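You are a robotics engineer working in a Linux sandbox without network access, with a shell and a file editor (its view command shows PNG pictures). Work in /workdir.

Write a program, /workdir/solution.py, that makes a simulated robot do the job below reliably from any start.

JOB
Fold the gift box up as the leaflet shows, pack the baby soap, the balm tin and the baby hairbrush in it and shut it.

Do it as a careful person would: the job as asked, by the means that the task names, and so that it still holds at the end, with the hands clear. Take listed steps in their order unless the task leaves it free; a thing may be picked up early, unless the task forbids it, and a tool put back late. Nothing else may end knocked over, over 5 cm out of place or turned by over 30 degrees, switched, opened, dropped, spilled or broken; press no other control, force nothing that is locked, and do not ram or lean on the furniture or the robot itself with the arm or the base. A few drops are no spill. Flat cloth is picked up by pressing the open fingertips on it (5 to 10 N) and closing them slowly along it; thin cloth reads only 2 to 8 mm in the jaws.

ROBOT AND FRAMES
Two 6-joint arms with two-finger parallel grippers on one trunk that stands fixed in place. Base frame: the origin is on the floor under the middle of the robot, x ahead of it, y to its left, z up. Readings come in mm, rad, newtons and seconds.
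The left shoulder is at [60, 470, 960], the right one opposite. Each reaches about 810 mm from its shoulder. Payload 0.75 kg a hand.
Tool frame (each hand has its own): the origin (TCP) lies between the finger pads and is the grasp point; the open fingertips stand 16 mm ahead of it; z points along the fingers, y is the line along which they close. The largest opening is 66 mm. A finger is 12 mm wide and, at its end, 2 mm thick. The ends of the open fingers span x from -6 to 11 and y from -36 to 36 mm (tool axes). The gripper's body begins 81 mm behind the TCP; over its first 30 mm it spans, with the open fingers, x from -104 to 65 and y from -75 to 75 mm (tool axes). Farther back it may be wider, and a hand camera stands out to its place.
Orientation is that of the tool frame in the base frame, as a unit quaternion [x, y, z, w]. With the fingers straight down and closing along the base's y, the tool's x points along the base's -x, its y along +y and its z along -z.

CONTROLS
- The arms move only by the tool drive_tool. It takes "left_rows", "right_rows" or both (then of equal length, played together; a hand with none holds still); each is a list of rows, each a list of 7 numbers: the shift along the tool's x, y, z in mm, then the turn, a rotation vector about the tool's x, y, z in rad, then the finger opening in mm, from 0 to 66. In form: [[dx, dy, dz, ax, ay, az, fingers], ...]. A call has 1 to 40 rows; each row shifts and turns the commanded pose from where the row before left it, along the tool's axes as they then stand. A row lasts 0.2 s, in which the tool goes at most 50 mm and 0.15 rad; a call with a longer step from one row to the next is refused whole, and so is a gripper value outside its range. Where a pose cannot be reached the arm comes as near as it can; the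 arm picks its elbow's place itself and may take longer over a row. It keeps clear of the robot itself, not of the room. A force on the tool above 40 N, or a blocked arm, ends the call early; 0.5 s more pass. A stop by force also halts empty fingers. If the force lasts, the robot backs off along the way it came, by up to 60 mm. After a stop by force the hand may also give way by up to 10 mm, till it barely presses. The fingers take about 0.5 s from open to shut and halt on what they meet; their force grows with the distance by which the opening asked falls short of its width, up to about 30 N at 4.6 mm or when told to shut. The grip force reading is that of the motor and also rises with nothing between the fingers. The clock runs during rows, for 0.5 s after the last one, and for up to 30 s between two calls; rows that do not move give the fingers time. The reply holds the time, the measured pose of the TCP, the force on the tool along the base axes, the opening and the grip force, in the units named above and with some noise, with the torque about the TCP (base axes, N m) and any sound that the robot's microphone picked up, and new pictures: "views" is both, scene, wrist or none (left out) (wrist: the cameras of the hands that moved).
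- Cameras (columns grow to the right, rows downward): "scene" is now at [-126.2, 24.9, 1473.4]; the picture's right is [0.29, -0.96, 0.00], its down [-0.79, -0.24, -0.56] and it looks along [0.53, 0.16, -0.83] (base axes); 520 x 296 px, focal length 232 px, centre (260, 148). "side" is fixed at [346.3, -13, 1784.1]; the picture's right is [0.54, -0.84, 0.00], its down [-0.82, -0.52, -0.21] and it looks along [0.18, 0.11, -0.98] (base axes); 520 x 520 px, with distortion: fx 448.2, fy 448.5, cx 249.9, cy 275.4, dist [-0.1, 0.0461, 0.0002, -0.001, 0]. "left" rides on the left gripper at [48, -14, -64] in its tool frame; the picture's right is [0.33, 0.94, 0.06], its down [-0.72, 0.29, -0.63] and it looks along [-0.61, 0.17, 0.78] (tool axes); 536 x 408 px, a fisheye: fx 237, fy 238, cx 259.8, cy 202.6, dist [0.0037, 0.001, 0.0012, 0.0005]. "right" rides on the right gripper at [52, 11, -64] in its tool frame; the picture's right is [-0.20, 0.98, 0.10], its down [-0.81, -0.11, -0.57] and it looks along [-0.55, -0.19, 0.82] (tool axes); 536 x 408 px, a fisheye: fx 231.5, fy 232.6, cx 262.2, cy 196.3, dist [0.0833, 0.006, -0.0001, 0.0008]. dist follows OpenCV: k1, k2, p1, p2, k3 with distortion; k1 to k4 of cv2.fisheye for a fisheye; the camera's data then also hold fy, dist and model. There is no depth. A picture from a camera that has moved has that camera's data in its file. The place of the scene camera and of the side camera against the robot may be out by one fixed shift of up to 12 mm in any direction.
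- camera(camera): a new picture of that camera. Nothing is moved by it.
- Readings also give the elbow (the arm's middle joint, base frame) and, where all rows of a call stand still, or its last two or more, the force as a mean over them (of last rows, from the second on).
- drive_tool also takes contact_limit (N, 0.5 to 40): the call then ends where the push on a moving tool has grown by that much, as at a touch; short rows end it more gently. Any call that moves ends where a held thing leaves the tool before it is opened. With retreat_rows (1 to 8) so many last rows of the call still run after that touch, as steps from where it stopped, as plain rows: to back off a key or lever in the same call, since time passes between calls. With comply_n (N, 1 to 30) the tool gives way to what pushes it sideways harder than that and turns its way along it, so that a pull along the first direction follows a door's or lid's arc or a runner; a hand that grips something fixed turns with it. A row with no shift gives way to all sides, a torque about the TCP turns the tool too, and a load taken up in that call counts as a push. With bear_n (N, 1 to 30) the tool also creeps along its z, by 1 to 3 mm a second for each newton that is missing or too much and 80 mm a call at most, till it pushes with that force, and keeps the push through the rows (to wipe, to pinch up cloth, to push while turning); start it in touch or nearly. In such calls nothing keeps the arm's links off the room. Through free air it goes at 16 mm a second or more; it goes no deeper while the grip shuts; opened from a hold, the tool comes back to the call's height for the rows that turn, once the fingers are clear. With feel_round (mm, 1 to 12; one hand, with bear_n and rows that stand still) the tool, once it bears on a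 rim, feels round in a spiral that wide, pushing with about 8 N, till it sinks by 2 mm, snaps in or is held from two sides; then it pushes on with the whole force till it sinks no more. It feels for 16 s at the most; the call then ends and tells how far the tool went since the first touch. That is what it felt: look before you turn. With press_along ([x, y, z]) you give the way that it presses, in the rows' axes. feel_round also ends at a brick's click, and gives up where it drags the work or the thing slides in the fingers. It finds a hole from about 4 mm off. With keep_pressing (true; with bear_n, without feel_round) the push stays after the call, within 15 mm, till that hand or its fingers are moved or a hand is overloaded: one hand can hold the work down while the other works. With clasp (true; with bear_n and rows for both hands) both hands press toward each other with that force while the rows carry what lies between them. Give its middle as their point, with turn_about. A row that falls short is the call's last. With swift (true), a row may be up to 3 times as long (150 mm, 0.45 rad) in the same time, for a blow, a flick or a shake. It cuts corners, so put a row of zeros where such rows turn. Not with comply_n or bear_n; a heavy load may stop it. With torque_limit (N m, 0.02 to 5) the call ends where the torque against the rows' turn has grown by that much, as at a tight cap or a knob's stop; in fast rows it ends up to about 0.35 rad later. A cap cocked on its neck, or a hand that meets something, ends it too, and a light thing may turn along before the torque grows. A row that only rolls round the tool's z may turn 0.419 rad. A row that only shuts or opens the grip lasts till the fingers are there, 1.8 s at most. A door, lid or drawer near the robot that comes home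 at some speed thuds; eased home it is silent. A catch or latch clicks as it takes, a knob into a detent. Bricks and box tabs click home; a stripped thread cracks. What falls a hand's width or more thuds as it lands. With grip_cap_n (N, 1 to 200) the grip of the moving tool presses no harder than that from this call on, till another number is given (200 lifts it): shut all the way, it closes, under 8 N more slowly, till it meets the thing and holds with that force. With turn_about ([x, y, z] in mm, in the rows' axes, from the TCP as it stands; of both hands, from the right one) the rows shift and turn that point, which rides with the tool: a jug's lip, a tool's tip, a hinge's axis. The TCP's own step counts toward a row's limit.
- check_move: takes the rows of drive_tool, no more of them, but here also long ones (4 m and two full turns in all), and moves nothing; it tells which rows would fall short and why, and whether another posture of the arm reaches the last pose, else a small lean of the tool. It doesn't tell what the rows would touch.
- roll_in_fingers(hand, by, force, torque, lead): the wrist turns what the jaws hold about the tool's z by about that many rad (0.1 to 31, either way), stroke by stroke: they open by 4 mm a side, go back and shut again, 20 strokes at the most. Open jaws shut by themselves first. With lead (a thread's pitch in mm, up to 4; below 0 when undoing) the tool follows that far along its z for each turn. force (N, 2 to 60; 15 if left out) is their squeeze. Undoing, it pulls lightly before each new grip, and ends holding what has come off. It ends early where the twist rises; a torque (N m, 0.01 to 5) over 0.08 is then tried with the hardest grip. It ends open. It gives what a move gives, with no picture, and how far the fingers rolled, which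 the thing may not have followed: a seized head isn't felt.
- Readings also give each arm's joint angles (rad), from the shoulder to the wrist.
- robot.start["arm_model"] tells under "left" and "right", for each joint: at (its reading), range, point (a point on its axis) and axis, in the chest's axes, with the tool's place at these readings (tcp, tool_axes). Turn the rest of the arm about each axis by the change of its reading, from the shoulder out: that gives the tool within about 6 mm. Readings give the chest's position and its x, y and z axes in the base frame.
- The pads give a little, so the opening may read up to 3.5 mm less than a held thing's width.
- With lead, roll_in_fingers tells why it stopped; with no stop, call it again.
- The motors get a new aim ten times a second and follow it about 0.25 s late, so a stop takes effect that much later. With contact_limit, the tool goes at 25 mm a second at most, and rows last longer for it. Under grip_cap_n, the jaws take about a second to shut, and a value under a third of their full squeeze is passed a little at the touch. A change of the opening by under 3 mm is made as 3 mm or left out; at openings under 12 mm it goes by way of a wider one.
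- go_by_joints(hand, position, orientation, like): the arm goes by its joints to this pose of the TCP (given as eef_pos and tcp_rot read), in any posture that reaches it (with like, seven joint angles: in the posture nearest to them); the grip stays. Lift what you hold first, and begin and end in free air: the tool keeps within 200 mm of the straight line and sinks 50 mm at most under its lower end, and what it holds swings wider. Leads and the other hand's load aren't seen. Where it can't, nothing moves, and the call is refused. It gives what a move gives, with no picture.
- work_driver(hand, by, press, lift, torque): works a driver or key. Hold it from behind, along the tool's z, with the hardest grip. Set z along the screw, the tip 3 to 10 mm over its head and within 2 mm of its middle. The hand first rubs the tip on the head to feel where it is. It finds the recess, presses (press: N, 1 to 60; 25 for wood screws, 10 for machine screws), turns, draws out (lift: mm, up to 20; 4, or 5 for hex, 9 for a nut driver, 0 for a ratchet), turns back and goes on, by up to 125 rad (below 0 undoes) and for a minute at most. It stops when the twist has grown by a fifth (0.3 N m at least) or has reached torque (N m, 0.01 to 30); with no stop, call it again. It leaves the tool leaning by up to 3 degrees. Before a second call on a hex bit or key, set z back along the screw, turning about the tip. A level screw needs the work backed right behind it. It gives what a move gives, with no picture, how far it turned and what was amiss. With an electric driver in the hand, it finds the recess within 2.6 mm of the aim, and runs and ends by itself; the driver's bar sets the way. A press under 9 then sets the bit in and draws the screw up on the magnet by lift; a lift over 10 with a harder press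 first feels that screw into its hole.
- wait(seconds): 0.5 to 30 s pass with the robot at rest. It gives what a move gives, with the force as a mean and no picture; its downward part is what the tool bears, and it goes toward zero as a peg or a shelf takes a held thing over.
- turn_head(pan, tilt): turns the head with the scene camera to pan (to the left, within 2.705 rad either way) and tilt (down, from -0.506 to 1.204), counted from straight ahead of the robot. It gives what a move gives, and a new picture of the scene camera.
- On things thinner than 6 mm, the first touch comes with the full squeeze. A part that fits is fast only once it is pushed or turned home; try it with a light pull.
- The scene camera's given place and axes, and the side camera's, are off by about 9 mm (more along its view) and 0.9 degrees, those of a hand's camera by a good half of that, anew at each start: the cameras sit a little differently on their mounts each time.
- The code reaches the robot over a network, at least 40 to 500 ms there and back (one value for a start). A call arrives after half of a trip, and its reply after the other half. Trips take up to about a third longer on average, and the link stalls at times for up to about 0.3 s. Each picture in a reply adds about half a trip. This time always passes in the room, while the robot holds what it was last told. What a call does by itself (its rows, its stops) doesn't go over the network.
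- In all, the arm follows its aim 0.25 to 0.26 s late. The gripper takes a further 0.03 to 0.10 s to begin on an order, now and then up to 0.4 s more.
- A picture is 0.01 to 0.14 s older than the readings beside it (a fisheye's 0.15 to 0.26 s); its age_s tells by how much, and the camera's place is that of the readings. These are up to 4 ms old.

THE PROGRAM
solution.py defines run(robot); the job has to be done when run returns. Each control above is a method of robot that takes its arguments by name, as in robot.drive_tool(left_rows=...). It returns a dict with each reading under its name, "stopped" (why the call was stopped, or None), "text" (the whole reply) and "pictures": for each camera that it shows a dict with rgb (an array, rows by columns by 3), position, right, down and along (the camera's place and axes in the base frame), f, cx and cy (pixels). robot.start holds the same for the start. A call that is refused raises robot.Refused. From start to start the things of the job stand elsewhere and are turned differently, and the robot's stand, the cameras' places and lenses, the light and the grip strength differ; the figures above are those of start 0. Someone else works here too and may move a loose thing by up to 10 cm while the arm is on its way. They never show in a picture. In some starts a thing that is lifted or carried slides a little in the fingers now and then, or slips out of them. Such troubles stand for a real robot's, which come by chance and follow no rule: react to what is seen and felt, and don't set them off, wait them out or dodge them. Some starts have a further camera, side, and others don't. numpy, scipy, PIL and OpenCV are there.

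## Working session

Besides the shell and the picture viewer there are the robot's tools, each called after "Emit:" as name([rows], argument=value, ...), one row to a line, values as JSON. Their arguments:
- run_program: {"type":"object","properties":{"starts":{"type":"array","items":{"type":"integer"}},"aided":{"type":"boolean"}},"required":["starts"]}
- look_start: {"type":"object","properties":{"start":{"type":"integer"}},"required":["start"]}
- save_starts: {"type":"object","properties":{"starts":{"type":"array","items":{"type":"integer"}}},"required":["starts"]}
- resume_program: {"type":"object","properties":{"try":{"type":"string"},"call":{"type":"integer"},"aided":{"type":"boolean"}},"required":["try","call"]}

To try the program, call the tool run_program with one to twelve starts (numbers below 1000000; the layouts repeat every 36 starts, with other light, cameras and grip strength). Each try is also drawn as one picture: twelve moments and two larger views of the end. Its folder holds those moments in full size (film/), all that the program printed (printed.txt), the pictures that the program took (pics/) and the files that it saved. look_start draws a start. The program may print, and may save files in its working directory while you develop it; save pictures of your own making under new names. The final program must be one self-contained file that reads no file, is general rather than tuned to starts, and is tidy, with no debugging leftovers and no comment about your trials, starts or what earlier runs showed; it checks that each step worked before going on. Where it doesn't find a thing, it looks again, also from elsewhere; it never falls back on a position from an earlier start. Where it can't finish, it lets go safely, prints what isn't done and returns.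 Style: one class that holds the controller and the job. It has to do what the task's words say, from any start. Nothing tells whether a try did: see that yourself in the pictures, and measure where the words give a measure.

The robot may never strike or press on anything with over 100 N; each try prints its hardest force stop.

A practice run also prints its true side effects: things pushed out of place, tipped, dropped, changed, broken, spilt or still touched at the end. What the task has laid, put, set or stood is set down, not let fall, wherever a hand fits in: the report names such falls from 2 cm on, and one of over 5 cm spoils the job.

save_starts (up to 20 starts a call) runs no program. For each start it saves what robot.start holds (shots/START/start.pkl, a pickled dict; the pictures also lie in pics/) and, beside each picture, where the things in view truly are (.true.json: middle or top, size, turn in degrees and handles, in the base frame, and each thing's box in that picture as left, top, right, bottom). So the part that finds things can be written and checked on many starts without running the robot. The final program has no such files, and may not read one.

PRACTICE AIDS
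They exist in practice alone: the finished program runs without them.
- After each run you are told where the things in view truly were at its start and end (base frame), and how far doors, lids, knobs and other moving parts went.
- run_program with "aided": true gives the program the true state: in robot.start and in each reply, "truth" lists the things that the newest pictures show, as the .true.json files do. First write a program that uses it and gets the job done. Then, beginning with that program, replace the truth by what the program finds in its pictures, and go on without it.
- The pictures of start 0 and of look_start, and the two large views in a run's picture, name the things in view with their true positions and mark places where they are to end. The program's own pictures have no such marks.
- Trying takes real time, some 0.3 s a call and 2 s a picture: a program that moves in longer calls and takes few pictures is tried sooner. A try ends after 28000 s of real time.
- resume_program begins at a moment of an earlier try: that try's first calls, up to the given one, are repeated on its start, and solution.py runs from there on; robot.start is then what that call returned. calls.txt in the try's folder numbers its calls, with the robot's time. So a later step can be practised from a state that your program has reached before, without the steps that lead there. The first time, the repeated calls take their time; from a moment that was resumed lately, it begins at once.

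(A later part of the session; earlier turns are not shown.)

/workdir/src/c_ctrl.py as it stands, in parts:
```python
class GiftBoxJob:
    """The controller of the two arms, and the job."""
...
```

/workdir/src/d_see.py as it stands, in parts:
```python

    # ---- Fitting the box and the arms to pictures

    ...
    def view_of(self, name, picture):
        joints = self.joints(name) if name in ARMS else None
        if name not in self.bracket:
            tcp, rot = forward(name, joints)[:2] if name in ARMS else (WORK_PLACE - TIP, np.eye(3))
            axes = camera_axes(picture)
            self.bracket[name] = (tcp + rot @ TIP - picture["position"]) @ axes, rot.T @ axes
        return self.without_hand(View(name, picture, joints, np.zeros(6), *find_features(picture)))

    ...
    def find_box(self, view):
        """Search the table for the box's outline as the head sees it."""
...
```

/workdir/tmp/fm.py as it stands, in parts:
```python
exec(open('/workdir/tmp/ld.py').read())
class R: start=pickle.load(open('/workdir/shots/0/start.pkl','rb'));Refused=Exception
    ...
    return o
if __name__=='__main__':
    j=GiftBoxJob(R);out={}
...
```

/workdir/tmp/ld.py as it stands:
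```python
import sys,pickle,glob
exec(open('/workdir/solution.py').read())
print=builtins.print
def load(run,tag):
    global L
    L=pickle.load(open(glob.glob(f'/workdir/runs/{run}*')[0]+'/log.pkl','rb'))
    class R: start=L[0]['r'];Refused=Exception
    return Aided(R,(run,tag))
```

Emit:
run_program(starts=[38,41,47,54,67,70,49,57,51,46,63,39], aided=true)

```text
start 38: the program ran to its end; ended at 12 s after 8 calls; force stops 0; side effects: none; picture: runs/091_start38/film.png
truly, at the start (base frame, mm): gift box middle [236.0, 357.0, 750.0], turned 3.0 degrees; baby soap middle [406.0, -70.0, 759.0], turned 87.0 degrees; gift box inside top [235.0, 358.0, 751.0], turned 3.0 degrees; balm tin middle [359.0, 114.0, 758.0], turned 8.0 degrees; baby hairbrush middle [505.0, 53.0, 758.0], turned -86.0 degrees; gift box right side middle [347.0, 362.0, 750.0], turned to 0.0 degrees (shut 90.0, open 0.0); gift box inner wall middle [244.0, 185.0, 750.0], turned to 0.0 degrees (shut 90.0, open 0.0); gift box right front ear middle [352.0, 245.0, 750.0], turned to -0.0 degrees (shut 90.0, open 0.0); gift box wall top middle [243.0, 213.0, 750.0], turned to -0.0 degrees (shut 90.0, open 0.0); gift box right back ear middle [341.0, 478.0, 750.0], turned to 0.0 degrees (shut 90.0, open 0.0); gift box front wall middle [241.0, 240.0, 750.0], turned to -0.0 degrees (shut 90.0, open 0.0); gift box back wall middle [230.0, 473.0, 750.0], turned to -0.0 degrees (shut 90.0, open 0.0); leaflet middle [603.0, 370.0, 881.0], turned -95.0 degrees; gift box left side middle [125.0, 351.0, 750.0], turned to -0.0 degrees (shut 90.0, open 0.0); gift box left front ear middle [131.0, 234.0, 750.0], turned to -0.0 degrees (shut 90.0, open 0.0); gift box right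 lid wing middle [325.0, 592.0, 750.0], turned to 0.0 degrees (shut 90.0, open 0.0)
truly, at the end (base frame, mm): gift box middle [236.0, 357.0, 750.0], turned 3.0 degrees; baby soap middle [406.0, -70.0, 759.0], turned 87.0 degrees; gift box inside top [235.0, 358.0, 751.0], turned 3.0 degrees; balm tin middle [359.0, 114.0, 758.0], turned 8.0 degrees; baby hairbrush middle [505.0, 53.0, 758.0], turned -86.0 degrees; gift box back wall middle [230.0, 473.0, 750.0], turned to -0.0 degrees (shut 90.0, open 0.0); gift box right side middle [347.0, 362.0, 750.0], turned to 0.0 degrees (shut 90.0, open 0.0); gift box right back ear middle [341.0, 478.0, 750.0], turned to 0.0 degrees (shut 90.0, open 0.0); gift box left side middle [125.0, 351.0, 750.0], turned to -0.0 degrees (shut 90.0, open 0.0); gift box lid middle [224.0, 584.0, 750.0], turned to 0.0 degrees (shut 90.0, open 0.0); gift box front wall middle [241.0, 240.0, 750.0], turned to -0.0 degrees (shut 90.0, open 0.0); gift box right lid wing middle [325.0, 592.0, 750.0], turned to 0.0 degrees (shut 90.0, open 0.0); gift box right front ear middle [352.0, 245.0, 750.0], turned to -0.0 degrees (shut 90.0, open 0.0); gift box wall top middle [243.0, 213.0, 750.0], turned to -0.0 degrees (shut 90.0, open 0.0); gift box left lid wing middle [123.0, 582.0, 750.0], turned to 0.0 degrees (shut 90.0, open 0.0); gift box left front ear middle [131.0, 234.0, 750.0], turned to -0.0 degrees (shut 90.0, open 0.0)
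truly, parts that move: gift box right side turns from 90 (shut) to 0 (open) degrees: 0 at the start, 0 to 0 on the way, 0 at the end; gift box inner wall turns from 90 (shut) to 0 (open) degrees: 0 at the start, 0 to 0 on the way, 0 at the end; gift box right front ear turns from 90 (shut) to 0 (open) degrees: -0 at the start, -0 to -0 on the way, -0 at the end; gift box wall top turns from 90 (shut) to 0 (open) degrees: -0 at the start, -0 to -0 on the way, -0 at the end; gift box right back ear turns from 90 (shut) to 0 (open) degrees: 0 at the start, 0 to 0 on the way, 0 at the end; gift box front wall turns from 90 (shut) to 0 (open) degrees: -0 at the start, -0 to -0 on the way, -0 at the end; gift box back wall turns from 90 (shut) to 0 (open) degrees: -0 at the start, -0 to -0 on the way, -0 at the end; gift box left side turns from 90 (shut) to 0 (open) degrees: -0 at the start, -0 to -0 on the way, -0 at the end

start 41: the program ran to its end; ended at 8 s after 8 calls; force stops 0; side effects: none; picture: runs/091_start41/film.png
truly, at the start (base frame, mm): gift box middle [298.0, 101.0, 736.0], turned 25.0 degrees; baby soap middle [567.0, -121.0, 745.0], turned 147.0 degrees; gift box inside top [297.0, 102.0, 737.0], turned 25.0 degrees; balm tin middle [562.0, -212.0, 745.0], turned -131.0 degrees; baby hairbrush middle [603.0, 46.0, 744.0], turned 82.0 degrees; gift box right side middle [399.0, 148.0, 736.0], turned to 0.0 degrees (shut 90.0, open 0.0); gift box right back ear middle [349.0, 252.0, 736.0], turned to 0.0 degrees (shut 90.0, open 0.0); gift box back wall middle [249.0, 206.0, 736.0], turned to -0.0 degrees (shut 90.0, open 0.0); leaflet middle [449.0, 415.0, 867.0], turned -48.0 degrees; gift box right front ear middle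 [448.0, 41.0, 736.0], turned to -0.0 degrees (shut 90.0, open 0.0); gift box inner wall middle [371.0, -55.0, 736.0], turned to 0.0 degrees (shut 90.0, open 0.0); gift box left front ear middle [247.0, -53.0, 736.0], turned to -0.0 degrees (shut 90.0, open 0.0); gift box wall top middle [359.0, -30.0, 736.0], turned to -0.0 degrees (shut 90.0, open 0.0); gift box right lid wing middle [292.0, 352.0, 736.0], turned to 0.0 degrees (shut 90.0, open 0.0); gift box front wall middle [347.0, -5.0, 736.0], turned to -0.0 degrees (shut 90.0, open 0.0); gift box lid middle [202.0, 306.0, 736.0], turned to 0.0 degrees (shut 90.0, open 0.0)
truly, at the end (base frame, mm): gift box middle [298.0, 101.0, 736.0], turned 25.0 degrees; baby soap middle [567.0, -121.0, 745.0], turned 147.0 degrees; gift box inside top [297.0, 102.0, 737.0], turned 25.0 degrees; balm tin middle [562.0, -212.0, 745.0], turned -131.0 degrees; baby hairbrush middle [603.0, 46.0, 744.0], turned 82.0 degrees; leaflet middle [449.0, 415.0, 867.0], turned -48.0 degrees; gift box right lid wing middle [292.0, 352.0, 736.0], turned to 0.0 degrees (shut 90.0, open 0.0); gift box lid flap middle [156.0, 403.0, 736.0], turned to 0.0 degrees (shut 90.0, open 0.0); gift box lid middle [202.0, 306.0, 736.0], turned to 0.0 degrees (shut 90.0, open 0.0); gift box right back ear middle [349.0, 252.0, 736.0], turned to 0.0 degrees (shut 90.0, open 0.0); gift box back wall middle [249.0, 206.0, 736.0], turned to -0.0 degrees (shut 90.0, open 0.0); gift box left lid wing middle [109.0, 266.0, 736.0], turned to 0.0 degrees (shut 90.0, open 0.0); gift box left back ear middle [148.0, 158.0, 736.0], turned to 0.0 degrees (shut 90.0, open 0.0)
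truly, parts that move: gift box right side turns from 90 (shut) to 0 (open) degrees: 0 at the start, 0 to 0 on the way, 0 at the end; gift box right back ear turns from 90 (shut) to 0 (open) degrees: 0 at the start, 0 to 0 on the way, 0 at the end; gift box back wall turns from 90 (shut) to 0 (open) degrees: -0 at the start, -0 to -0 on the way, -0 at the end; gift box right front ear turns from 90 (shut) to 0 (open) degrees: -0 at the start, -0 to -0 on the way, -0 at the end; gift box inner wall turns from 90 (shut) to 0 (open) degrees: 0 at the start, 0 to 0 on the way, 0 at the end; gift box left front ear turns from 90 (shut) to 0 (open) degrees: -0 at the start, -0 to -0 on the way, -0 at the end; gift box wall top turns from 90 (shut) to 0 (open) degrees: -0 at the start, -0 to -0 on the way, -0 at the end; gift box right lid wing turns from 90 (shut) to 0 (open) degrees: 0 at the start, 0 to 0 on the way, 0 at the end

start 47: the program ran to its end; ended at 8 s after 8 calls; force stops 0; side effects: none; picture: runs/091_start47/film.png
truly, at the start (base frame, mm): gift box middle [388.0, 321.0, 745.0], turned 29.0 degrees; baby soap middle [290.0, 43.0, 755.0], turned 77.0 degrees; gift box inside top [387.0, 323.0, 746.0], turned 29.0 degrees; balm tin middle [286.0, -54.0, 755.0], turned -76.0 degrees; baby hairbrush middle [575.0, 79.0, 753.0], turned 2.0 degrees; gift box right side middle [485.0, 376.0, 745.0], turned to 0.0 degrees (shut 90.0, open 0.0); gift box back wall middle [331.0, 423.0, 745.0], turned to -0.0 degrees (shut 90.0, open 0.0); gift box right back ear middle [428.0, 476.0, 745.0], turned to 0.0 degrees (shut 90.0, open 0.0); gift box left front ear middle [348.0, 165.0, 745.0], turned to -0.0 degrees (shut 90.0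, open 0.0); gift box left side middle [291.0, 267.0, 745.0], turned to 0.0 degrees (shut 90.0, open 0.0); gift box front wall middle [445.0, 220.0, 745.0], turned to -0.0 degrees (shut 90.0, open 0.0); gift box inner wall middle [472.0, 172.0, 745.0], turned to 0.0 degrees (shut 90.0, open 0.0); gift box right front ear middle [542.0, 273.0, 745.0], turned to -0.0 degrees (shut 90.0, open 0.0); gift box left back ear middle [235.0, 368.0, 745.0], turned to 0.0 degrees (shut 90.0, open 0.0); gift box wall top middle [458.0, 196.0, 745.0], turned to -0.0 degrees (shut 90.0, open 0.0); gift box lid middle [277.0, 520.0, 745.0], turned to 0.0 degrees (shut 90.0, open 0.0)
truly, at the end (base frame, mm): gift box middle [388.0, 321.0, 745.0], turned 29.0 degrees; baby soap middle [290.0, 43.0, 755.0], turned 77.0 degrees; gift box inside top [387.0, 323.0, 746.0], turned 29.0 degrees; balm tin middle [286.0, -54.0, 755.0], turned -76.0 degrees; baby hairbrush middle [575.0, 79.0, 753.0], turned 2.0 degrees; gift box left back ear middle [235.0, 368.0, 745.0], turned to 0.0 degrees (shut 90.0, open 0.0); gift box back wall middle [331.0, 423.0, 745.0], turned to -0.0 degrees (shut 90.0, open 0.0); gift box left lid wing middle [187.0, 473.0, 745.0], turned to 0.0 degrees (shut 90.0, open 0.0); gift box lid middle [277.0, 520.0, 745.0], turned to 0.0 degrees (shut 90.0, open 0.0); gift box left side middle [291.0, 267.0, 745.0], turned to 0.0 degrees (shut 90.0, open 0.0); gift box right back ear middle [428.0, 476.0, 745.0], turned to 0.0 degrees (shut 90.0, open 0.0); gift box right lid wing middle [364.0, 572.0, 745.0], turned to 0.0 degrees (shut 90.0, open 0.0); gift box lid flap middle [225.0, 613.0, 745.0], turned to 0.0 degrees (shut 90.0, open 0.0); gift box right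 side middle [485.0, 376.0, 745.0], turned to 0.0 degrees (shut 90.0, open 0.0); gift box left front ear middle [348.0, 165.0, 745.0], turned to -0.0 degrees (shut 90.0, open 0.0); gift box front wall middle [445.0, 220.0, 745.0], turned to -0.0 degrees (shut 90.0, open 0.0)
truly, parts that move: gift box right side turns from 90 (shut) to 0 (open) degrees: 0 at the start, 0 to 0 on the way, 0 at the end; gift box back wall turns from 90 (shut) to 0 (open) degrees: -0 at the start, -0 to -0 on the way, -0 at the end; gift box right back ear turns from 90 (shut) to 0 (open) degrees: 0 at the start, 0 to 0 on the way, 0 at the end; gift box left front ear turns from 90 (shut) to 0 (open) degrees: -0 at the start, -0 to -0 on the way, -0 at the end; gift box left side turns from 90 (shut) to 0 (open) degrees: 0 at the start, 0 to 0 on the way, 0 at the end; gift box front wall turns from 90 (shut) to 0 (open) degrees: -0 at the start, -0 to -0 on the way, -0 at the end; gift box inner wall turns from 90 (shut) to 0 (open) degrees: 0 at the start, 0 to 0 on the way, 0 at the end; gift box right front ear turns from 90 (shut) to 0 (open) degrees: -0 at the start, -0 to -0 on the way, -0 at the end

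start 54: the program ran to its end; ended at 12 s after 8 calls; force stops 0; side effects: none; picture: runs/091_start54/film.png
truly, at the start (base frame, mm): gift box middle [343.0, 221.0, 733.0], turned -4.0 degrees; baby soap middle [353.0, -39.0, 743.0], turned 117.0 degrees; gift box inside top [343.0, 223.0, 735.0], turned -4.0 degrees; balm tin middle [348.0, -127.0, 741.0], turned 73.0 degrees; baby hairbrush middle [506.0, 29.0, 742.0], turned 21.0 degrees; gift box right side middle [454.0, 213.0, 733.0], turned to 0.0 degrees (shut 90.0, open 0.0); gift box back wall middle [351.0, 337.0, 733.0], turned to -0.0 degrees (shut 90.0, open 0.0); gift box right back ear middle [462.0, 329.0, 733.0], turned to 0.0 degrees (shut 90.0, open 0.0); gift box inner wall middle [331.0, 50.0, 733.0], turned to 0.0 degrees (shut 90.0, open 0.0); gift box wall top middle [332.0, 77.0, 733.0], turned to -0.0 degrees (shut 90.0, open 0.0); gift box front wall middle [334.0, 105.0, 733.0], turned to -0.0 degrees (shut 90.0, open 0.0); gift box left side middle [232.0, 229.0, 733.0], turned to 0.0 degrees (shut 90.0, open 0.0); gift box right front ear middle [445.0, 96.0, 733.0], turned to -0.0 degrees (shut 90.0, open 0.0); gift box left back ear middle [240.0, 344.0, 733.0], turned to 0.0 degrees (shut 90.0, open 0.0); gift box lid middle [359.0, 448.0, 733.0], turned to 0.0 degrees (shut 90.0, open 0.0); gift box right lid wing middle [460.0, 444.0, 733.0], turned to 0.0 degrees (shut 90.0, open 0.0)
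truly, at the end (base frame, mm): gift box middle [343.0, 221.0, 733.0], turned -4.0 degrees; baby soap middle [353.0, -39.0, 743.0], turned 117.0 degrees; gift box inside top [343.0, 223.0, 735.0], turned -4.0 degrees; balm tin middle [348.0, -127.0, 741.0], turned 73.0 degrees; baby hairbrush middle [506.0, 29.0, 742.0], turned 21.0 degrees; gift box left lid wing middle [258.0, 458.0, 733.0], turned to 0.0 degrees (shut 90.0, open 0.0); gift box left back ear middle [240.0, 344.0, 733.0], turned to 0.0 degrees (shut 90.0, open 0.0); gift box lid middle [359.0, 448.0, 733.0], turned to 0.0 degrees (shut 90.0, open 0.0); gift box back wall middle [351.0, 337.0, 733.0], turned to -0.0 degrees (shut 90.0, open 0.0); gift box lid flap middle [367.0, 554.0, 733.0], turned to 0.0 degrees (shut 90.0, open 0.0); gift box left side middle [232.0, 229.0, 733.0], turned to 0.0 degrees (shut 90.0, open 0.0); gift box right lid wing middle [460.0, 444.0, 733.0], turned to 0.0 degrees (shut 90.0, open 0.0); gift box right back ear middle [462.0, 329.0, 733.0], turned to 0.0 degrees (shut 90.0, open 0.0)
truly, parts that move: gift box right side turns from 90 (shut) to 0 (open) degrees: 0 at the start, 0 to 0 on the way, 0 at the end; gift box back wall turns from 90 (shut) to 0 (open) degrees: -0 at the start, -0 to -0 on the way, -0 at the end; gift box right back ear turns from 90 (shut) to 0 (open) degrees: 0 at the start, 0 to 0 on the way, 0 at the end; gift box inner wall turns from 90 (shut) to 0 (open) degrees: 0 at the start, 0 to 0 on the way, 0 at the end; gift box wall top turns from 90 (shut) to 0 (open) degrees: -0 at the start, -0 to -0 on the way, -0 at the end; gift box front wall turns from 90 (shut) to 0 (open) degrees: -0 at the start, -0 to -0 on the way, -0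 at the end; gift box left side turns from 90 (shut) to 0 (open) degrees: 0 at the start, 0 to 0 on the way, 0 at the end; gift box right front ear turns from 90 (shut) to 0 (open) degrees: -0 at the start, -0 to -0 on the way, -0 at the end

start 67: the program ran to its end; ended at 8 s after 8 calls; force stops 0; side effects: none; picture: runs/091_start67/film.png
truly, at the start (base frame, mm): gift box middle [309.0, 390.0, 732.0], turned -9.0 degrees; baby soap middle [488.0, -38.0, 742.0], turned -14.0 degrees; gift box inside top [309.0, 392.0, 734.0], turned -9.0 degrees; balm tin middle [275.0, 20.0, 742.0], turned 113.0 degrees; baby hairbrush middle [427.0, 117.0, 741.0], turned 158.0 degrees; gift box back wall middle [327.0, 505.0, 732.0], turned to -0.0 degrees (shut 90.0, open 0.0); gift box left back ear middle [218.0, 522.0, 732.0], turned to 0.0 degrees (shut 90.0, open 0.0); gift box right back ear middle [437.0, 487.0, 732.0], turned to 0.0 degrees (shut 90.0, open 0.0); gift box lid middle [345.0, 615.0, 732.0], turned to 0.0 degrees (shut 90.0, open 0.0); gift box left side middle [199.0, 408.0, 732.0], turned to 0.0 degrees (shut 90.0, open 0.0); gift box right side middle [419.0, 373.0, 732.0], turned to 0.0 degrees (shut 90.0, open 0.0); gift box left lid wing middle [245.0, 634.0, 732.0], turned to 0.0 degrees (shut 90.0, open 0.0); gift box right lid wing middle [445.0, 602.0, 732.0], turned to 0.0 degrees (shut 90.0, open 0.0); gift box front wall middle [291.0, 275.0, 732.0], turned to -0.0 degrees (shut 90.0, open 0.0); dolly peg middle [363.0, -869.0, 739.0], turned -80.0 degrees; gift box wall top middle [287.0, 248.0, 732.0], turned to -0.0 degrees (shut 90.0, open 0.0)
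truly, at the end (base frame, mm): gift box middle [309.0, 390.0, 732.0], turned -9.0 degrees; baby soap middle [488.0, -38.0, 742.0], turned -14.0 degrees; gift box inside top [309.0, 392.0, 734.0], turned -9.0 degrees; balm tin middle [275.0, 20.0, 742.0], turned 113.0 degrees; baby hairbrush middle [427.0, 117.0, 741.0], turned 158.0 degrees; gift box left side middle [199.0, 408.0, 732.0], turned to 0.0 degrees (shut 90.0, open 0.0); gift box back wall middle [327.0, 505.0, 732.0], turned to -0.0 degrees (shut 90.0, open 0.0); gift box left back ear middle [218.0, 522.0, 732.0], turned to 0.0 degrees (shut 90.0, open 0.0); gift box front wall middle [291.0, 275.0, 732.0], turned to -0.0 degrees (shut 90.0, open 0.0); gift box left front ear middle [181.0, 292.0, 732.0], turned to -0.0 degrees (shut 90.0, open 0.0); gift box right side middle [419.0, 373.0, 732.0], turned to 0.0 degrees (shut 90.0, open 0.0); gift box wall top middle [287.0, 248.0, 732.0], turned to -0.0 degrees (shut 90.0, open 0.0); gift box right back ear middle [437.0, 487.0, 732.0], turned to 0.0 degrees (shut 90.0, open 0.0); gift box inner wall middle [282.0, 221.0, 732.0], turned to 0.0 degrees (shut 90.0, open 0.0); gift box lid middle [345.0, 615.0, 732.0], turned to 0.0 degrees (shut 90.0, open 0.0); gift box left lid wing middle [245.0, 634.0, 732.0], turned to 0.0 degrees (shut 90.0, open 0.0)
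truly, parts that move: gift box back wall turns from 90 (shut) to 0 (open) degrees: -0 at the start, -0 to -0 on the way, -0 at the end; gift box left back ear turns from 90 (shut) to 0 (open) degrees: 0 at the start, 0 to 0 on the way, 0 at the end; gift box right back ear turns from 90 (shut) to 0 (open) degrees: 0 at the start, 0 to 0 on the way, 0 at the end; gift box lid turns from 90 (shut) to 0 (open) degrees: 0 at the start, 0 to 0 on the way, 0 at the end; gift box left side turns from 90 (shut) to 0 (open) degrees: 0 at the start, 0 to 0 on the way, 0 at the end; gift box right side turns from 90 (shut) to 0 (open) degrees: 0 at the start, 0 to 0 on the way, 0 at the end; gift box left lid wing turns from 90 (shut) to 0 (open) degrees: 0 at the start, 0 to 0 on the way, 0 at the end; gift box right lid wing turns from 90 (shut) to 0 (open) degrees: 0 at the start, 0 to 0 on the way, 0 at the end

start 70: the program ran to its end; ended at 8 s after 8 calls; force stops 0; side effects: none; picture: runs/091_start70/film.png
truly, at the start (base frame, mm): gift box middle [445.0, 242.0, 734.0], turned 45.0 degrees; baby soap middle [394.0, -80.0, 745.0], turned -141.0 degrees; gift box inside top [444.0, 243.0, 736.0], turned 45.0 degrees; balm tin middle [311.0, -207.0, 743.0], turned -152.0 degrees; baby hairbrush middle [668.0, -118.0, 743.0], turned 167.0 degrees; gift box left side middle [366.0, 164.0, 734.0], turned to 0.0 degrees (shut 90.0, open 0.0); gift box left back ear middle [285.0, 246.0, 734.0], turned to 0.0 degrees (shut 90.0, open 0.0); gift box back wall middle [363.0, 325.0, 734.0], turned to -0.0 degrees (shut 90.0, open 0.0); gift box left front ear middle [449.0, 81.0, 734.0], turned to -0.0 degrees (shut 90.0, open 0.0); gift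 box left lid wing middle [211.0, 335.0, 734.0], turned to 0.0 degrees (shut 90.0, open 0.0); gift box front wall middle [527.0, 159.0, 734.0], turned to -0.0 degrees (shut 90.0, open 0.0); gift box lid middle [285.0, 404.0, 734.0], turned to 0.0 degrees (shut 90.0, open 0.0); gift box right side middle [524.0, 320.0, 734.0], turned to 0.0 degrees (shut 90.0, open 0.0); gift box right back ear middle [442.0, 402.0, 734.0], turned to 0.0 degrees (shut 90.0, open 0.0); gift box wall top middle [546.0, 140.0, 734.0], turned to -0.0 degrees (shut 90.0, open 0.0); gift box inner wall middle [566.0, 120.0, 734.0], turned to 0.0 degrees (shut 90.0, open 0.0)
truly, at the end (base frame, mm): gift box middle [445.0, 242.0, 734.0], turned 45.0 degrees; baby soap middle [394.0, -80.0, 745.0], turned -141.0 degrees; gift box inside top [444.0, 243.0, 736.0], turned 45.0 degrees; balm tin middle [311.0, -207.0, 743.0], turned -152.0 degrees; baby hairbrush middle [668.0, -118.0, 743.0], turned 167.0 degrees; gift box lid middle [285.0, 404.0, 734.0], turned to 0.0 degrees (shut 90.0, open 0.0); gift box lid flap middle [210.0, 479.0, 734.0], turned to 0.0 degrees (shut 90.0, open 0.0); gift box left lid wing middle [211.0, 335.0, 734.0], turned to 0.0 degrees (shut 90.0, open 0.0); gift box right lid wing middle [355.0, 477.0, 734.0], turned to 0.0 degrees (shut 90.0, open 0.0); gift box back wall middle [363.0, 325.0, 734.0], turned to -0.0 degrees (shut 90.0, open 0.0); gift box left back ear middle [285.0, 246.0, 734.0], turned to 0.0 degrees (shut 90.0, open 0.0); gift box right back ear middle [442.0, 402.0, 734.0], turned to 0.0 degrees (shut 90.0, open 0.0); gift box left side middle [366.0, 164.0, 734.0], turned to 0.0 degrees (shut 90.0, open 0.0); gift box right side middle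 [524.0, 320.0, 734.0], turned to 0.0 degrees (shut 90.0, open 0.0)
truly, parts that move: gift box left side turns from 90 (shut) to 0 (open) degrees: 0 at the start, 0 to 0 on the way, 0 at the end; gift box left back ear turns from 90 (shut) to 0 (open) degrees: 0 at the start, 0 to 0 on the way, 0 at the end; gift box back wall turns from 90 (shut) to 0 (open) degrees: -0 at the start, -0 to -0 on the way, -0 at the end; gift box left front ear turns from 90 (shut) to 0 (open) degrees: -0 at the start, -0 to -0 on the way, -0 at the end; gift box left lid wing turns from 90 (shut) to 0 (open) degrees: 0 at the start, 0 to 0 on the way, 0 at the end; gift box front wall turns from 90 (shut) to 0 (open) degrees: -0 at the start, -0 to -0 on the way, -0 at the end; gift box lid turns from 90 (shut) to 0 (open) degrees: 0 at the start, 0 to 0 on the way, 0 at the end; gift box right side turns from 90 (shut) to 0 (open) degrees: 0 at the start, 0 to 0 on the way, 0 at the end

start 49: the program ran to its end; ended at 9 s after 8 calls; force stops 0; side effects: none; picture: runs/091_start49/film.png
truly, at the start (base frame, mm): gift box middle [489.0, 307.0, 736.0], turned -8.0 degrees; baby soap middle [583.0, -31.0, 745.0], turned 43.0 degrees; gift box inside top [490.0, 309.0, 737.0], turned -8.0 degrees; balm tin middle [387.0, 80.0, 744.0], turned 80.0 degrees; baby hairbrush middle [382.0, -33.0, 744.0], turned 150.0 degrees; gift box left side middle [379.0, 323.0, 736.0], turned to 0.0 degrees (shut 90.0, open 0.0); gift box inner wall middle [465.0, 138.0, 736.0], turned to 0.0 degrees (shut 90.0, open 0.0); gift box left front ear middle [363.0, 207.0, 736.0], turned to -0.0 degrees (shut 90.0, open 0.0); gift box wall top middle [469.0, 165.0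, 736.0], turned to -0.0 degrees (shut 90.0, open 0.0); gift box left back ear middle [396.0, 438.0, 736.0], turned to 0.0 degrees (shut 90.0, open 0.0); gift box front wall middle [473.0, 192.0, 736.0], turned to -0.0 degrees (shut 90.0, open 0.0); gift box back wall middle [506.0, 422.0, 736.0], turned to -0.0 degrees (shut 90.0, open 0.0); gift box right side middle [599.0, 291.0, 736.0], turned to 0.0 degrees (shut 90.0, open 0.0); gift box right front ear middle [582.0, 175.0, 736.0], turned to -0.0 degrees (shut 90.0, open 0.0); gift box right back ear middle [616.0, 406.0, 736.0], turned to 0.0 degrees (shut 90.0, open 0.0); gift box left lid wing middle [422.0, 550.0, 736.0], turned to 0.0 degrees (shut 90.0, open 0.0)
truly, at the end (base frame, mm): gift box middle [489.0, 307.0, 736.0], turned -8.0 degrees; baby soap middle [583.0, -31.0, 745.0], turned 43.0 degrees; gift box inside top [490.0, 309.0, 737.0], turned -8.0 degrees; balm tin middle [387.0, 80.0, 744.0], turned 80.0 degrees; baby hairbrush middle [382.0, -33.0, 744.0], turned 150.0 degrees; gift box left back ear middle [396.0, 438.0, 736.0], turned to 0.0 degrees (shut 90.0, open 0.0); gift box left side middle [379.0, 323.0, 736.0], turned to 0.0 degrees (shut 90.0, open 0.0); gift box left lid wing middle [422.0, 550.0, 736.0], turned to 0.0 degrees (shut 90.0, open 0.0); gift box left front ear middle [363.0, 207.0, 736.0], turned to -0.0 degrees (shut 90.0, open 0.0); gift box back wall middle [506.0, 422.0, 736.0], turned to -0.0 degrees (shut 90.0, open 0.0)
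truly, parts that move: gift box left side turns from 90 (shut) to 0 (open) degrees: 0 at the start, 0 to 0 on the way, 0 at the end; gift box inner wall turns from 90 (shut) to 0 (open) degrees: 0 at the start, 0 to 0 on the way, 0 at the end; gift box left front ear turns from 90 (shut) to 0 (open) degrees: -0 at the start, -0 to -0 on the way, -0 at the end; gift box wall top turns from 90 (shut) to 0 (open) degrees: -0 at the start, -0 to -0 on the way, -0 at the end; gift box left back ear turns from 90 (shut) to 0 (open) degrees: 0 at the start, 0 to 0 on the way, 0 at the end; gift box front wall turns from 90 (shut) to 0 (open) degrees: -0 at the start, -0 to -0 on the way, -0 at the end; gift box back wall turns from 90 (shut) to 0 (open) degrees: -0 at the start, -0 to -0 on the way, -0 at the end; gift box right side turns from 90 (shut) to 0 (open) degrees: 0 at the start, 0 to 0 on the way, 0 at the end

start 57: the program ran to its end; ended at 13 s after 8 calls; force stops 0; side effects: none; picture: runs/091_start57/film.png
truly, at the start (base frame, mm): gift box middle [413.0, 292.0, 738.0], turned -22.0 degrees; baby soap middle [402.0, -174.0, 747.0], turned 115.0 degrees; gift box inside top [413.0, 293.0, 739.0], turned -22.0 degrees; balm tin middle [335.0, -27.0, 747.0], turned 148.0 degrees; baby hairbrush middle [570.0, 36.0, 746.0], turned 11.0 degrees; gift box inner wall middle [350.0, 132.0, 738.0], turned to 0.0 degrees (shut 90.0, open 0.0); gift box back wall middle [455.0, 400.0, 738.0], turned to -0.0 degrees (shut 90.0, open 0.0); gift box left side middle [309.0, 332.0, 738.0], turned to 0.0 degrees (shut 90.0, open 0.0); gift box right side middle [516.0, 251.0, 738.0], turned to 0.0 degrees (shut 90.0, open 0.0); gift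 box front wall middle [370.0, 183.0, 738.0], turned to -0.0 degrees (shut 90.0, open 0.0); gift box wall top middle [360.0, 157.0, 738.0], turned to -0.0 degrees (shut 90.0, open 0.0); gift box left back ear middle [352.0, 440.0, 738.0], turned to 0.0 degrees (shut 90.0, open 0.0); gift box right back ear middle [558.0, 359.0, 738.0], turned to 0.0 degrees (shut 90.0, open 0.0); gift box left front ear middle [266.0, 223.0, 738.0], turned to -0.0 degrees (shut 90.0, open 0.0); gift box right front ear middle [473.0, 142.0, 738.0], turned to -0.0 degrees (shut 90.0, open 0.0); gift box lid middle [496.0, 503.0, 738.0], turned to 0.0 degrees (shut 90.0, open 0.0)
truly, at the end (base frame, mm): gift box middle [413.0, 292.0, 738.0], turned -22.0 degrees; baby soap middle [402.0, -174.0, 747.0], turned 115.0 degrees; gift box inside top [413.0, 293.0, 739.0], turned -22.0 degrees; balm tin middle [335.0, -27.0, 747.0], turned 148.0 degrees; baby hairbrush middle [570.0, 36.0, 746.0], turned 11.0 degrees; gift box left back ear middle [352.0, 440.0, 738.0], turned to 0.0 degrees (shut 90.0, open 0.0); gift box left side middle [309.0, 332.0, 738.0], turned to 0.0 degrees (shut 90.0, open 0.0); gift box left lid wing middle [403.0, 543.0, 738.0], turned to 0.0 degrees (shut 90.0, open 0.0); gift box back wall middle [455.0, 400.0, 738.0], turned to -0.0 degrees (shut 90.0, open 0.0); gift box left front ear middle [266.0, 223.0, 738.0], turned to -0.0 degrees (shut 90.0, open 0.0); gift box lid middle [496.0, 503.0, 738.0], turned to 0.0 degrees (shut 90.0, open 0.0); gift box front wall middle [370.0, 183.0, 738.0], turned to -0.0 degrees (shut 90.0, open 0.0); gift box wall top middle [360.0, 157.0, 738.0], turned to -0.0 degrees (shut 90.0, open 0.0)
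truly, parts that move: gift box inner wall turns from 90 (shut) to 0 (open) degrees: 0 at the start, 0 to 0 on the way, 0 at the end; gift box back wall turns from 90 (shut) to 0 (open) degrees: -0 at the start, -0 to -0 on the way, -0 at the end; gift box left side turns from 90 (shut) to 0 (open) degrees: 0 at the start, 0 to 0 on the way, 0 at the end; gift box right side turns from 90 (shut) to 0 (open) degrees: 0 at the start, 0 to 0 on the way, 0 at the end; gift box front wall turns from 90 (shut) to 0 (open) degrees: -0 at the start, -0 to -0 on the way, -0 at the end; gift box wall top turns from 90 (shut) to 0 (open) degrees: -0 at the start, -0 to -0 on the way, -0 at the end; gift box left back ear turns from 90 (shut) to 0 (open) degrees: 0 at the start, 0 to 0 on the way, 0 at the end; gift box right back ear turns from 90 (shut) to 0 (open) degrees: 0 at the start, 0 to 0 on the way, 0 at the end

start 51: the program ran to its end; ended at 9 s after 8 calls; force stops 0; side effects: none; picture: runs/091_start51/film.png
truly, at the start (base frame, mm): gift box middle [402.0, 341.0, 739.0], turned 25.0 degrees; baby soap middle [338.0, 72.0, 749.0], turned -100.0 degrees; gift box inside top [401.0, 343.0, 740.0], turned 25.0 degrees; balm tin middle [286.0, -47.0, 748.0], turned 97.0 degrees; baby hairbrush middle [621.0, 100.0, 747.0], turned 166.0 degrees; gift box back wall middle [354.0, 447.0, 739.0], turned to -0.0 degrees (shut 90.0, open 0.0); gift box right side middle [503.0, 387.0, 739.0], turned to 0.0 degrees (shut 90.0, open 0.0); gift box left front ear middle [350.0, 188.0, 739.0], turned to -0.0 degrees (shut 90.0, open 0.0); gift box right back ear middle [455.0, 492.0, 739.0], turned to 0.0 degrees (shut 90.0, open 0.0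); gift box left side middle [301.0, 295.0, 739.0], turned to 0.0 degrees (shut 90.0, open 0.0); gift box left back ear middle [253.0, 400.0, 739.0], turned to 0.0 degrees (shut 90.0, open 0.0); gift box front wall middle [451.0, 235.0, 739.0], turned to -0.0 degrees (shut 90.0, open 0.0); gift box inner wall middle [474.0, 185.0, 739.0], turned to 0.0 degrees (shut 90.0, open 0.0); gift box right front ear middle [552.0, 280.0, 739.0], turned to -0.0 degrees (shut 90.0, open 0.0); gift box wall top middle [462.0, 210.0, 739.0], turned to -0.0 degrees (shut 90.0, open 0.0); gift box lid middle [308.0, 548.0, 739.0], turned to 0.0 degrees (shut 90.0, open 0.0)
truly, at the end (base frame, mm): gift box middle [402.0, 341.0, 739.0], turned 25.0 degrees; baby soap middle [338.0, 72.0, 749.0], turned -100.0 degrees; gift box inside top [401.0, 343.0, 740.0], turned 25.0 degrees; balm tin middle [286.0, -47.0, 748.0], turned 97.0 degrees; baby hairbrush middle [621.0, 100.0, 747.0], turned 166.0 degrees; gift box left back ear middle [253.0, 400.0, 739.0], turned to 0.0 degrees (shut 90.0, open 0.0); gift box back wall middle [354.0, 447.0, 739.0], turned to -0.0 degrees (shut 90.0, open 0.0); gift box left lid wing middle [214.0, 509.0, 739.0], turned to 0.0 degrees (shut 90.0, open 0.0); gift box left side middle [301.0, 295.0, 739.0], turned to 0.0 degrees (shut 90.0, open 0.0); gift box lid middle [308.0, 548.0, 739.0], turned to 0.0 degrees (shut 90.0, open 0.0); gift box right back ear middle [455.0, 492.0, 739.0], turned to 0.0 degrees (shut 90.0, open 0.0); gift box right lid wing middle [398.0, 593.0, 739.0], turned to 0.0 degrees (shut 90.0, open 0.0); gift box lid flap middle [263.0, 644.0, 739.0], turned to 0.0 degrees (shut 90.0, open 0.0); gift box right side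 middle [503.0, 387.0, 739.0], turned to 0.0 degrees (shut 90.0, open 0.0); gift box left front ear middle [350.0, 188.0, 739.0], turned to -0.0 degrees (shut 90.0, open 0.0); gift box front wall middle [451.0, 235.0, 739.0], turned to -0.0 degrees (shut 90.0, open 0.0)
truly, parts that move: gift box back wall turns from 90 (shut) to 0 (open) degrees: -0 at the start, -0 to -0 on the way, -0 at the end; gift box right side turns from 90 (shut) to 0 (open) degrees: 0 at the start, 0 to 0 on the way, 0 at the end; gift box left front ear turns from 90 (shut) to 0 (open) degrees: -0 at the start, -0 to -0 on the way, -0 at the end; gift box right back ear turns from 90 (shut) to 0 (open) degrees: 0 at the start, 0 to 0 on the way, 0 at the end; gift box left side turns from 90 (shut) to 0 (open) degrees: 0 at the start, 0 to 0 on the way, 0 at the end; gift box left back ear turns from 90 (shut) to 0 (open) degrees: 0 at the start, 0 to 0 on the way, 0 at the end; gift box front wall turns from 90 (shut) to 0 (open) degrees: -0 at the start, -0 to -0 on the way, -0 at the end; gift box inner wall turns from 90 (shut) to 0 (open) degrees: 0 at the start, 0 to 0 on the way, 0 at the end

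start 46: the program ran to its end; ended at 10 s after 8 calls; force stops 0; side effects: none; picture: runs/091_start46/film.png
truly, at the start (base frame, mm): gift box middle [457.0, 162.0, 734.0], turned -33.0 degrees; baby soap middle [398.0, -198.0, 743.0], turned -48.0 degrees; gift box inside top [458.0, 163.0, 735.0], turned -33.0 degrees; balm tin middle [308.0, -98.0, 743.0], turned -126.0 degrees; baby hairbrush middle [631.0, -112.0, 742.0], turned -50.0 degrees; gift box left side middle [364.0, 223.0, 734.0], turned to 0.0 degrees (shut 90.0, open 0.0); gift box left front ear middle [300.0, 125.0, 734.0], turned to -0.0 degrees (shut 90.0, open 0.0); gift box front wall middle [393.0, 65.0, 734.0], turned to -0.0 degrees (shut 90.0, open 0.0); gift box wall top middle [378.0, 41.0, 734.0], turned to -0.0 degrees (shut 90.0, open 0.0); gift box inner wall middle [363.0, 18.0, 734.0], turned to 0.0 degrees (shut 90.0, open 0.0); gift box left back ear middle [428.0, 319.0, 734.0], turned to 0.0 degrees (shut 90.0, open 0.0); gift box back wall middle [521.0, 259.0, 734.0], turned to -0.0 degrees (shut 90.0, open 0.0); gift box right side middle [550.0, 101.0, 734.0], turned to 0.0 degrees (shut 90.0, open 0.0); gift box right front ear middle [485.0, 3.0, 734.0], turned to -0.0 degrees (shut 90.0, open 0.0); gift box right back ear middle [613.0, 198.0, 734.0], turned to 0.0 degrees (shut 90.0, open 0.0); gift box left lid wing middle [499.0, 410.0, 734.0], turned to 0.0 degrees (shut 90.0, open 0.0)
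truly, at the end (base frame, mm): gift box middle [457.0, 162.0, 734.0], turned -33.0 degrees; baby soap middle [398.0, -198.0, 743.0], turned -48.0 degrees; gift box inside top [458.0, 163.0, 735.0], turned -33.0 degrees; balm tin middle [308.0, -98.0, 743.0], turned -126.0 degrees; baby hairbrush middle [631.0, -112.0, 742.0], turned -50.0 degrees; gift box left back ear middle [428.0, 319.0, 734.0], turned to 0.0 degrees (shut 90.0, open 0.0); gift box left side middle [364.0, 223.0, 734.0], turned to 0.0 degrees (shut 90.0, open 0.0); gift box left lid wing middle [499.0, 410.0, 734.0], turned to 0.0 degrees (shut 90.0, open 0.0)
truly, parts that move: gift box left side turns from 90 (shut) to 0 (open) degrees: 0 at the start, 0 to 0 on the way, 0 at the end; gift box left front ear turns from 90 (shut) to 0 (open) degrees: -0 at the start, -0 to -0 on the way, -0 at the end; gift box front wall turns from 90 (shut) to 0 (open) degrees: -0 at the start, -0 to -0 on the way, -0 at the end; gift box wall top turns from 90 (shut) to 0 (open) degrees: -0 at the start, -0 to -0 on the way, -0 at the end; gift box inner wall turns from 90 (shut) to 0 (open) degrees: 0 at the start, 0 to 0 on the way, 0 at the end; gift box left back ear turns from 90 (shut) to 0 (open) degrees: 0 at the start, 0 to 0 on the way, 0 at the end; gift box back wall turns from 90 (shut) to 0 (open) degrees: -0 at the start, -0 to -0 on the way, -0 at the end; gift box right side turns from 90 (shut) to 0 (open) degrees: 0 at the start, 0 to 0 on the way, 0 at the end

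start 63: the program ran to its end; ended at 8 s after 8 calls; force stops 0; side effects: none; picture: runs/091_start63/film.png
truly, at the start (base frame, mm): gift box middle [401.0, 158.0, 735.0], turned -6.0 degrees; baby soap middle [316.0, -126.0, 745.0], turned 115.0 degrees; gift box inside top [401.0, 159.0, 737.0], turned -6.0 degrees; balm tin middle [496.0, -125.0, 744.0], turned 2.0 degrees; baby hairbrush middle [629.0, 84.0, 744.0], turned 81.0 degrees; gift box back wall middle [412.0, 274.0, 735.0], turned to -0.0 degrees (shut 90.0, open 0.0); gift box right back ear middle [523.0, 262.0, 735.0], turned to 0.0 degrees (shut 90.0, open 0.0); gift box left back ear middle [302.0, 284.0, 735.0], turned to 0.0 degrees (shut 90.0, open 0.0); gift box lid middle [423.0, 384.0, 735.0], turned to 0.0 degrees (shut 90.0, open 0.0); gift box right side middle [512.0, 147.0, 735.0], turned to 0.0 degrees (shut 90.0, open 0.0); gift box left side middle [290.0, 169.0, 735.0], turned to 0.0 degrees (shut 90.0, open 0.0); gift box inner wall middle [385.0, -13.0, 735.0], turned to 0.0 degrees (shut 90.0, open 0.0); gift box right lid wing middle [524.0, 378.0, 735.0], turned to 0.0 degrees (shut 90.0, open 0.0); gift box left lid wing middle [323.0, 397.0, 735.0], turned to 0.0 degrees (shut 90.0, open 0.0); gift box wall top middle [387.0, 14.0, 735.0], turned to -0.0 degrees (shut 90.0, open 0.0); gift box front wall middle [390.0, 42.0, 735.0], turned to -0.0 degrees (shut 90.0, open 0.0)
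truly, at the end (base frame, mm): gift box middle [401.0, 158.0, 735.0], turned -6.0 degrees; baby soap middle [316.0, -126.0, 745.0], turned 115.0 degrees; gift box inside top [401.0, 159.0, 737.0], turned -6.0 degrees; balm tin middle [496.0, -125.0, 744.0], turned 2.0 degrees; baby hairbrush middle [629.0, 84.0, 744.0], turned 81.0 degrees; gift box left lid wing middle [323.0, 397.0, 735.0], turned to 0.0 degrees (shut 90.0, open 0.0); gift box left back ear middle [302.0, 284.0, 735.0], turned to 0.0 degrees (shut 90.0, open 0.0); gift box lid middle [423.0, 384.0, 735.0], turned to 0.0 degrees (shut 90.0, open 0.0); gift box lid flap middle [433.0, 490.0, 735.0], turned to 0.0 degrees (shut 90.0, open 0.0); gift box back wall middle [412.0, 274.0, 735.0], turned to -0.0 degrees (shut 90.0, open 0.0); gift box left side middle [290.0, 169.0, 735.0], turned to 0.0 degrees (shut 90.0, open 0.0); gift box right lid wing middle [524.0, 378.0, 735.0], turned to 0.0 degrees (shut 90.0, open 0.0)
truly, parts that move: gift box back wall turns from 90 (shut) to 0 (open) degrees: -0 at the start, -0 to -0 on the way, -0 at the end; gift box right back ear turns from 90 (shut) to 0 (open) degrees: 0 at the start, 0 to 0 on the way, 0 at the end; gift box left back ear turns from 90 (shut) to 0 (open) degrees: 0 at the start, 0 to 0 on the way, 0 at the end; gift box lid turns from 90 (shut) to 0 (open) degrees: 0 at the start, 0 to 0 on the way, 0 at the end; gift box right side turns from 90 (shut) to 0 (open) degrees: 0 at the start, 0 to 0 on the way, 0 at the end; gift box left side turns from 90 (shut) to 0 (open) degrees: 0 at the start, 0 to 0 on the way, 0 at the end; gift box inner wall turns from 90 (shut) to 0 (open) degrees: 0 at the start, 0 to 0 on the way,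 0 at the end; gift box right lid wing turns from 90 (shut) to 0 (open) degrees: 0 at the start, 0 to 0 on the way, 0 at the end

start 39: the program ran to its end; ended at 9 s after 8 calls; force stops 0; side effects: none; picture: runs/091_start39/film.png
truly, at the start (base frame, mm): gift box middle [487.0, 36.0, 740.0], turned -6.0 degrees; baby soap middle [311.0, -304.0, 749.0], turned -60.0 degrees; gift box inside top [487.0, 37.0, 741.0], turned -6.0 degrees; balm tin middle [305.0, -159.0, 749.0], turned -95.0 degrees; baby hairbrush middle [569.0, -261.0, 748.0], turned -168.0 degrees; gift box inner wall middle [470.0, -135.0, 740.0], turned to 0.0 degrees (shut 90.0, open 0.0); gift box left front ear middle [365.0, -70.0, 740.0], turned to -0.0 degrees (shut 90.0, open 0.0); gift box wall top middle [472.0, -108.0, 740.0], turned to -0.0 degrees (shut 90.0, open 0.0); gift box left side middle [376.0, 47.0, 740.0], turned to 0.0 degrees (shut 90.0, open 0.0); gift box front wall middle [475.0, -80.0, 740.0], turned to -0.0 degrees (shut 90.0, open 0.0); gift box left back ear middle [388.0, 162.0, 740.0], turned to 0.0 degrees (shut 90.0, open 0.0); gift box back wall middle [498.0, 151.0, 740.0], turned to -0.0 degrees (shut 90.0, open 0.0); gift box right front ear middle [585.0, -92.0, 740.0], turned to -0.0 degrees (shut 90.0, open 0.0); gift box left lid wing middle [409.0, 275.0, 740.0], turned to 0.0 degrees (shut 90.0, open 0.0); gift box right side middle [597.0, 24.0, 740.0], turned to 0.0 degrees (shut 90.0, open 0.0); gift box lid middle [510.0, 262.0, 740.0], turned to 0.0 degrees (shut 90.0, open 0.0)
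truly, at the end (base frame, mm): gift box middle [487.0, 36.0, 740.0], turned -6.0 degrees; baby soap middle [311.0, -304.0, 749.0], turned -60.0 degrees; gift box inside top [487.0, 37.0, 741.0], turned -6.0 degrees; balm tin middle [305.0, -159.0, 749.0], turned -95.0 degrees; baby hairbrush middle [569.0, -261.0, 748.0], turned -168.0 degrees; gift box left lid wing middle [409.0, 275.0, 740.0], turned to 0.0 degrees (shut 90.0, open 0.0); gift box lid flap middle [520.0, 368.0, 740.0], turned to 0.0 degrees (shut 90.0, open 0.0); gift box left back ear middle [388.0, 162.0, 740.0], turned to 0.0 degrees (shut 90.0, open 0.0)
truly, parts that move: gift box inner wall turns from 90 (shut) to 0 (open) degrees: 0 at the start, 0 to 0 on the way, 0 at the end; gift box left front ear turns from 90 (shut) to 0 (open) degrees: -0 at the start, -0 to -0 on the way, -0 at the end; gift box wall top turns from 90 (shut) to 0 (open) degrees: -0 at the start, -0 to -0 on the way, -0 at the end; gift box left side turns from 90 (shut) to 0 (open) degrees: 0 at the start, 0 to 0 on the way, 0 at the end; gift box front wall turns from 90 (shut) to 0 (open) degrees: -0 at the start, -0 to -0 on the way, -0 at the end; gift box left back ear turns from 90 (shut) to 0 (open) degrees: 0 at the start, 0 to 0 on the way, 0 at the end; gift box back wall turns from 90 (shut) to 0 (open) degrees: -0 at the start, -0 to -0 on the way, -0 at the end; gift box right front ear turns from 90 (shut) to 0 (open) degrees: -0 at the start, -0 to -0 on the way, -0 at the end
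```

```bash
cd /workdir && export OMP_NUM_THREADS=1; cat > tmp/t1.py <<'E'
exec(open('/workdir/tmp/ld.py').read())
def jobs(pat='091*'):
    for d in sorted(glob.glob('/workdir/runs/'+pat)):
        L=pickle.load(open(d+'/log.pkl','rb'))
        class R: start=L[0]['r'];Refused=Exception
        j=GiftBoxJob(R);T={}
        for e in L[:9]: T.update({t['name']:t for t in e['r'].get('truth') or []})
        pic=[e for e in L if e['tag']=='camera' and 'scene' in e['r']['pictures']][0]['r']['pictures']['scene']
        sc=j.view_of('scene',pic);j.pose=np.array([0,0,740.,0]);s=j.find_box(sc)
        b=T['gift box'];j.err=np.r_[j.pose[:3]-b['centre'],np.degrees(j.pose[3])-b['yaw']];j.score=s
        yield int(d.split('start')[1]),j,sc,T,L
def sheet(I,n=4,f='a'):
    I=I+[I[0]*0]*(-len(I)%n);cv2.imwrite(f'/workdir/tmp/{f}.png',np.vstack([np.hstack(I[i:i+n]) for i in range(0,len(I),n)]))
if __name__=='__main__':
    I=[]
    for st,j,sc,T,L in jobs():
        print(st,'%.2f'%j.score,j.err,sc.picture['f'])
        f=sc.picture['f'];k=2.0*213/f
        im=cv2.warpAffine(sc.picture['rgb'][:,:,::-1],np.array([[k,0,270-260*k],[0,k,265-148*k]]),(540,340),flags=cv2.INTER_CUBIC);cv2.putText(im,str(st),(3,14),0,.5,(0,255,255),1);I.append(im)
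    sheet(I,3)
E
python3 tmp/t1.py
```

```text
38 0.52 [  5.35  -2.15 -10.     0.43] 185.8
39 0.78 [11.22  8.73 -0.    0.17] 194.5
41 0.50 [-12.36  11.69   4.     0.4 ] 181.4
46 0.70 [-29.33  -5.09   6.     0.96] 244.3
47 0.87 [40.42 24.68 -5.   -0.14] 204.6
49 0.75 [ 8.54 -8.38  4.   -0.42] 207.2
51 0.89 [ 0.75 13.32  1.   -0.25] 224.1
54 0.81 [-6.41  0.34  7.   -0.43] 182.2
57 0.86 [-7.22 16.73  2.    0.86] 237.7
63 0.70 [  4.81 -10.15   5.     1.14] 207.0
67 0.74 [ 20.83 -17.82   8.    -0.34] 242.2
70 0.72 [-3.47  5.21  6.   -0.05] 221.0
```

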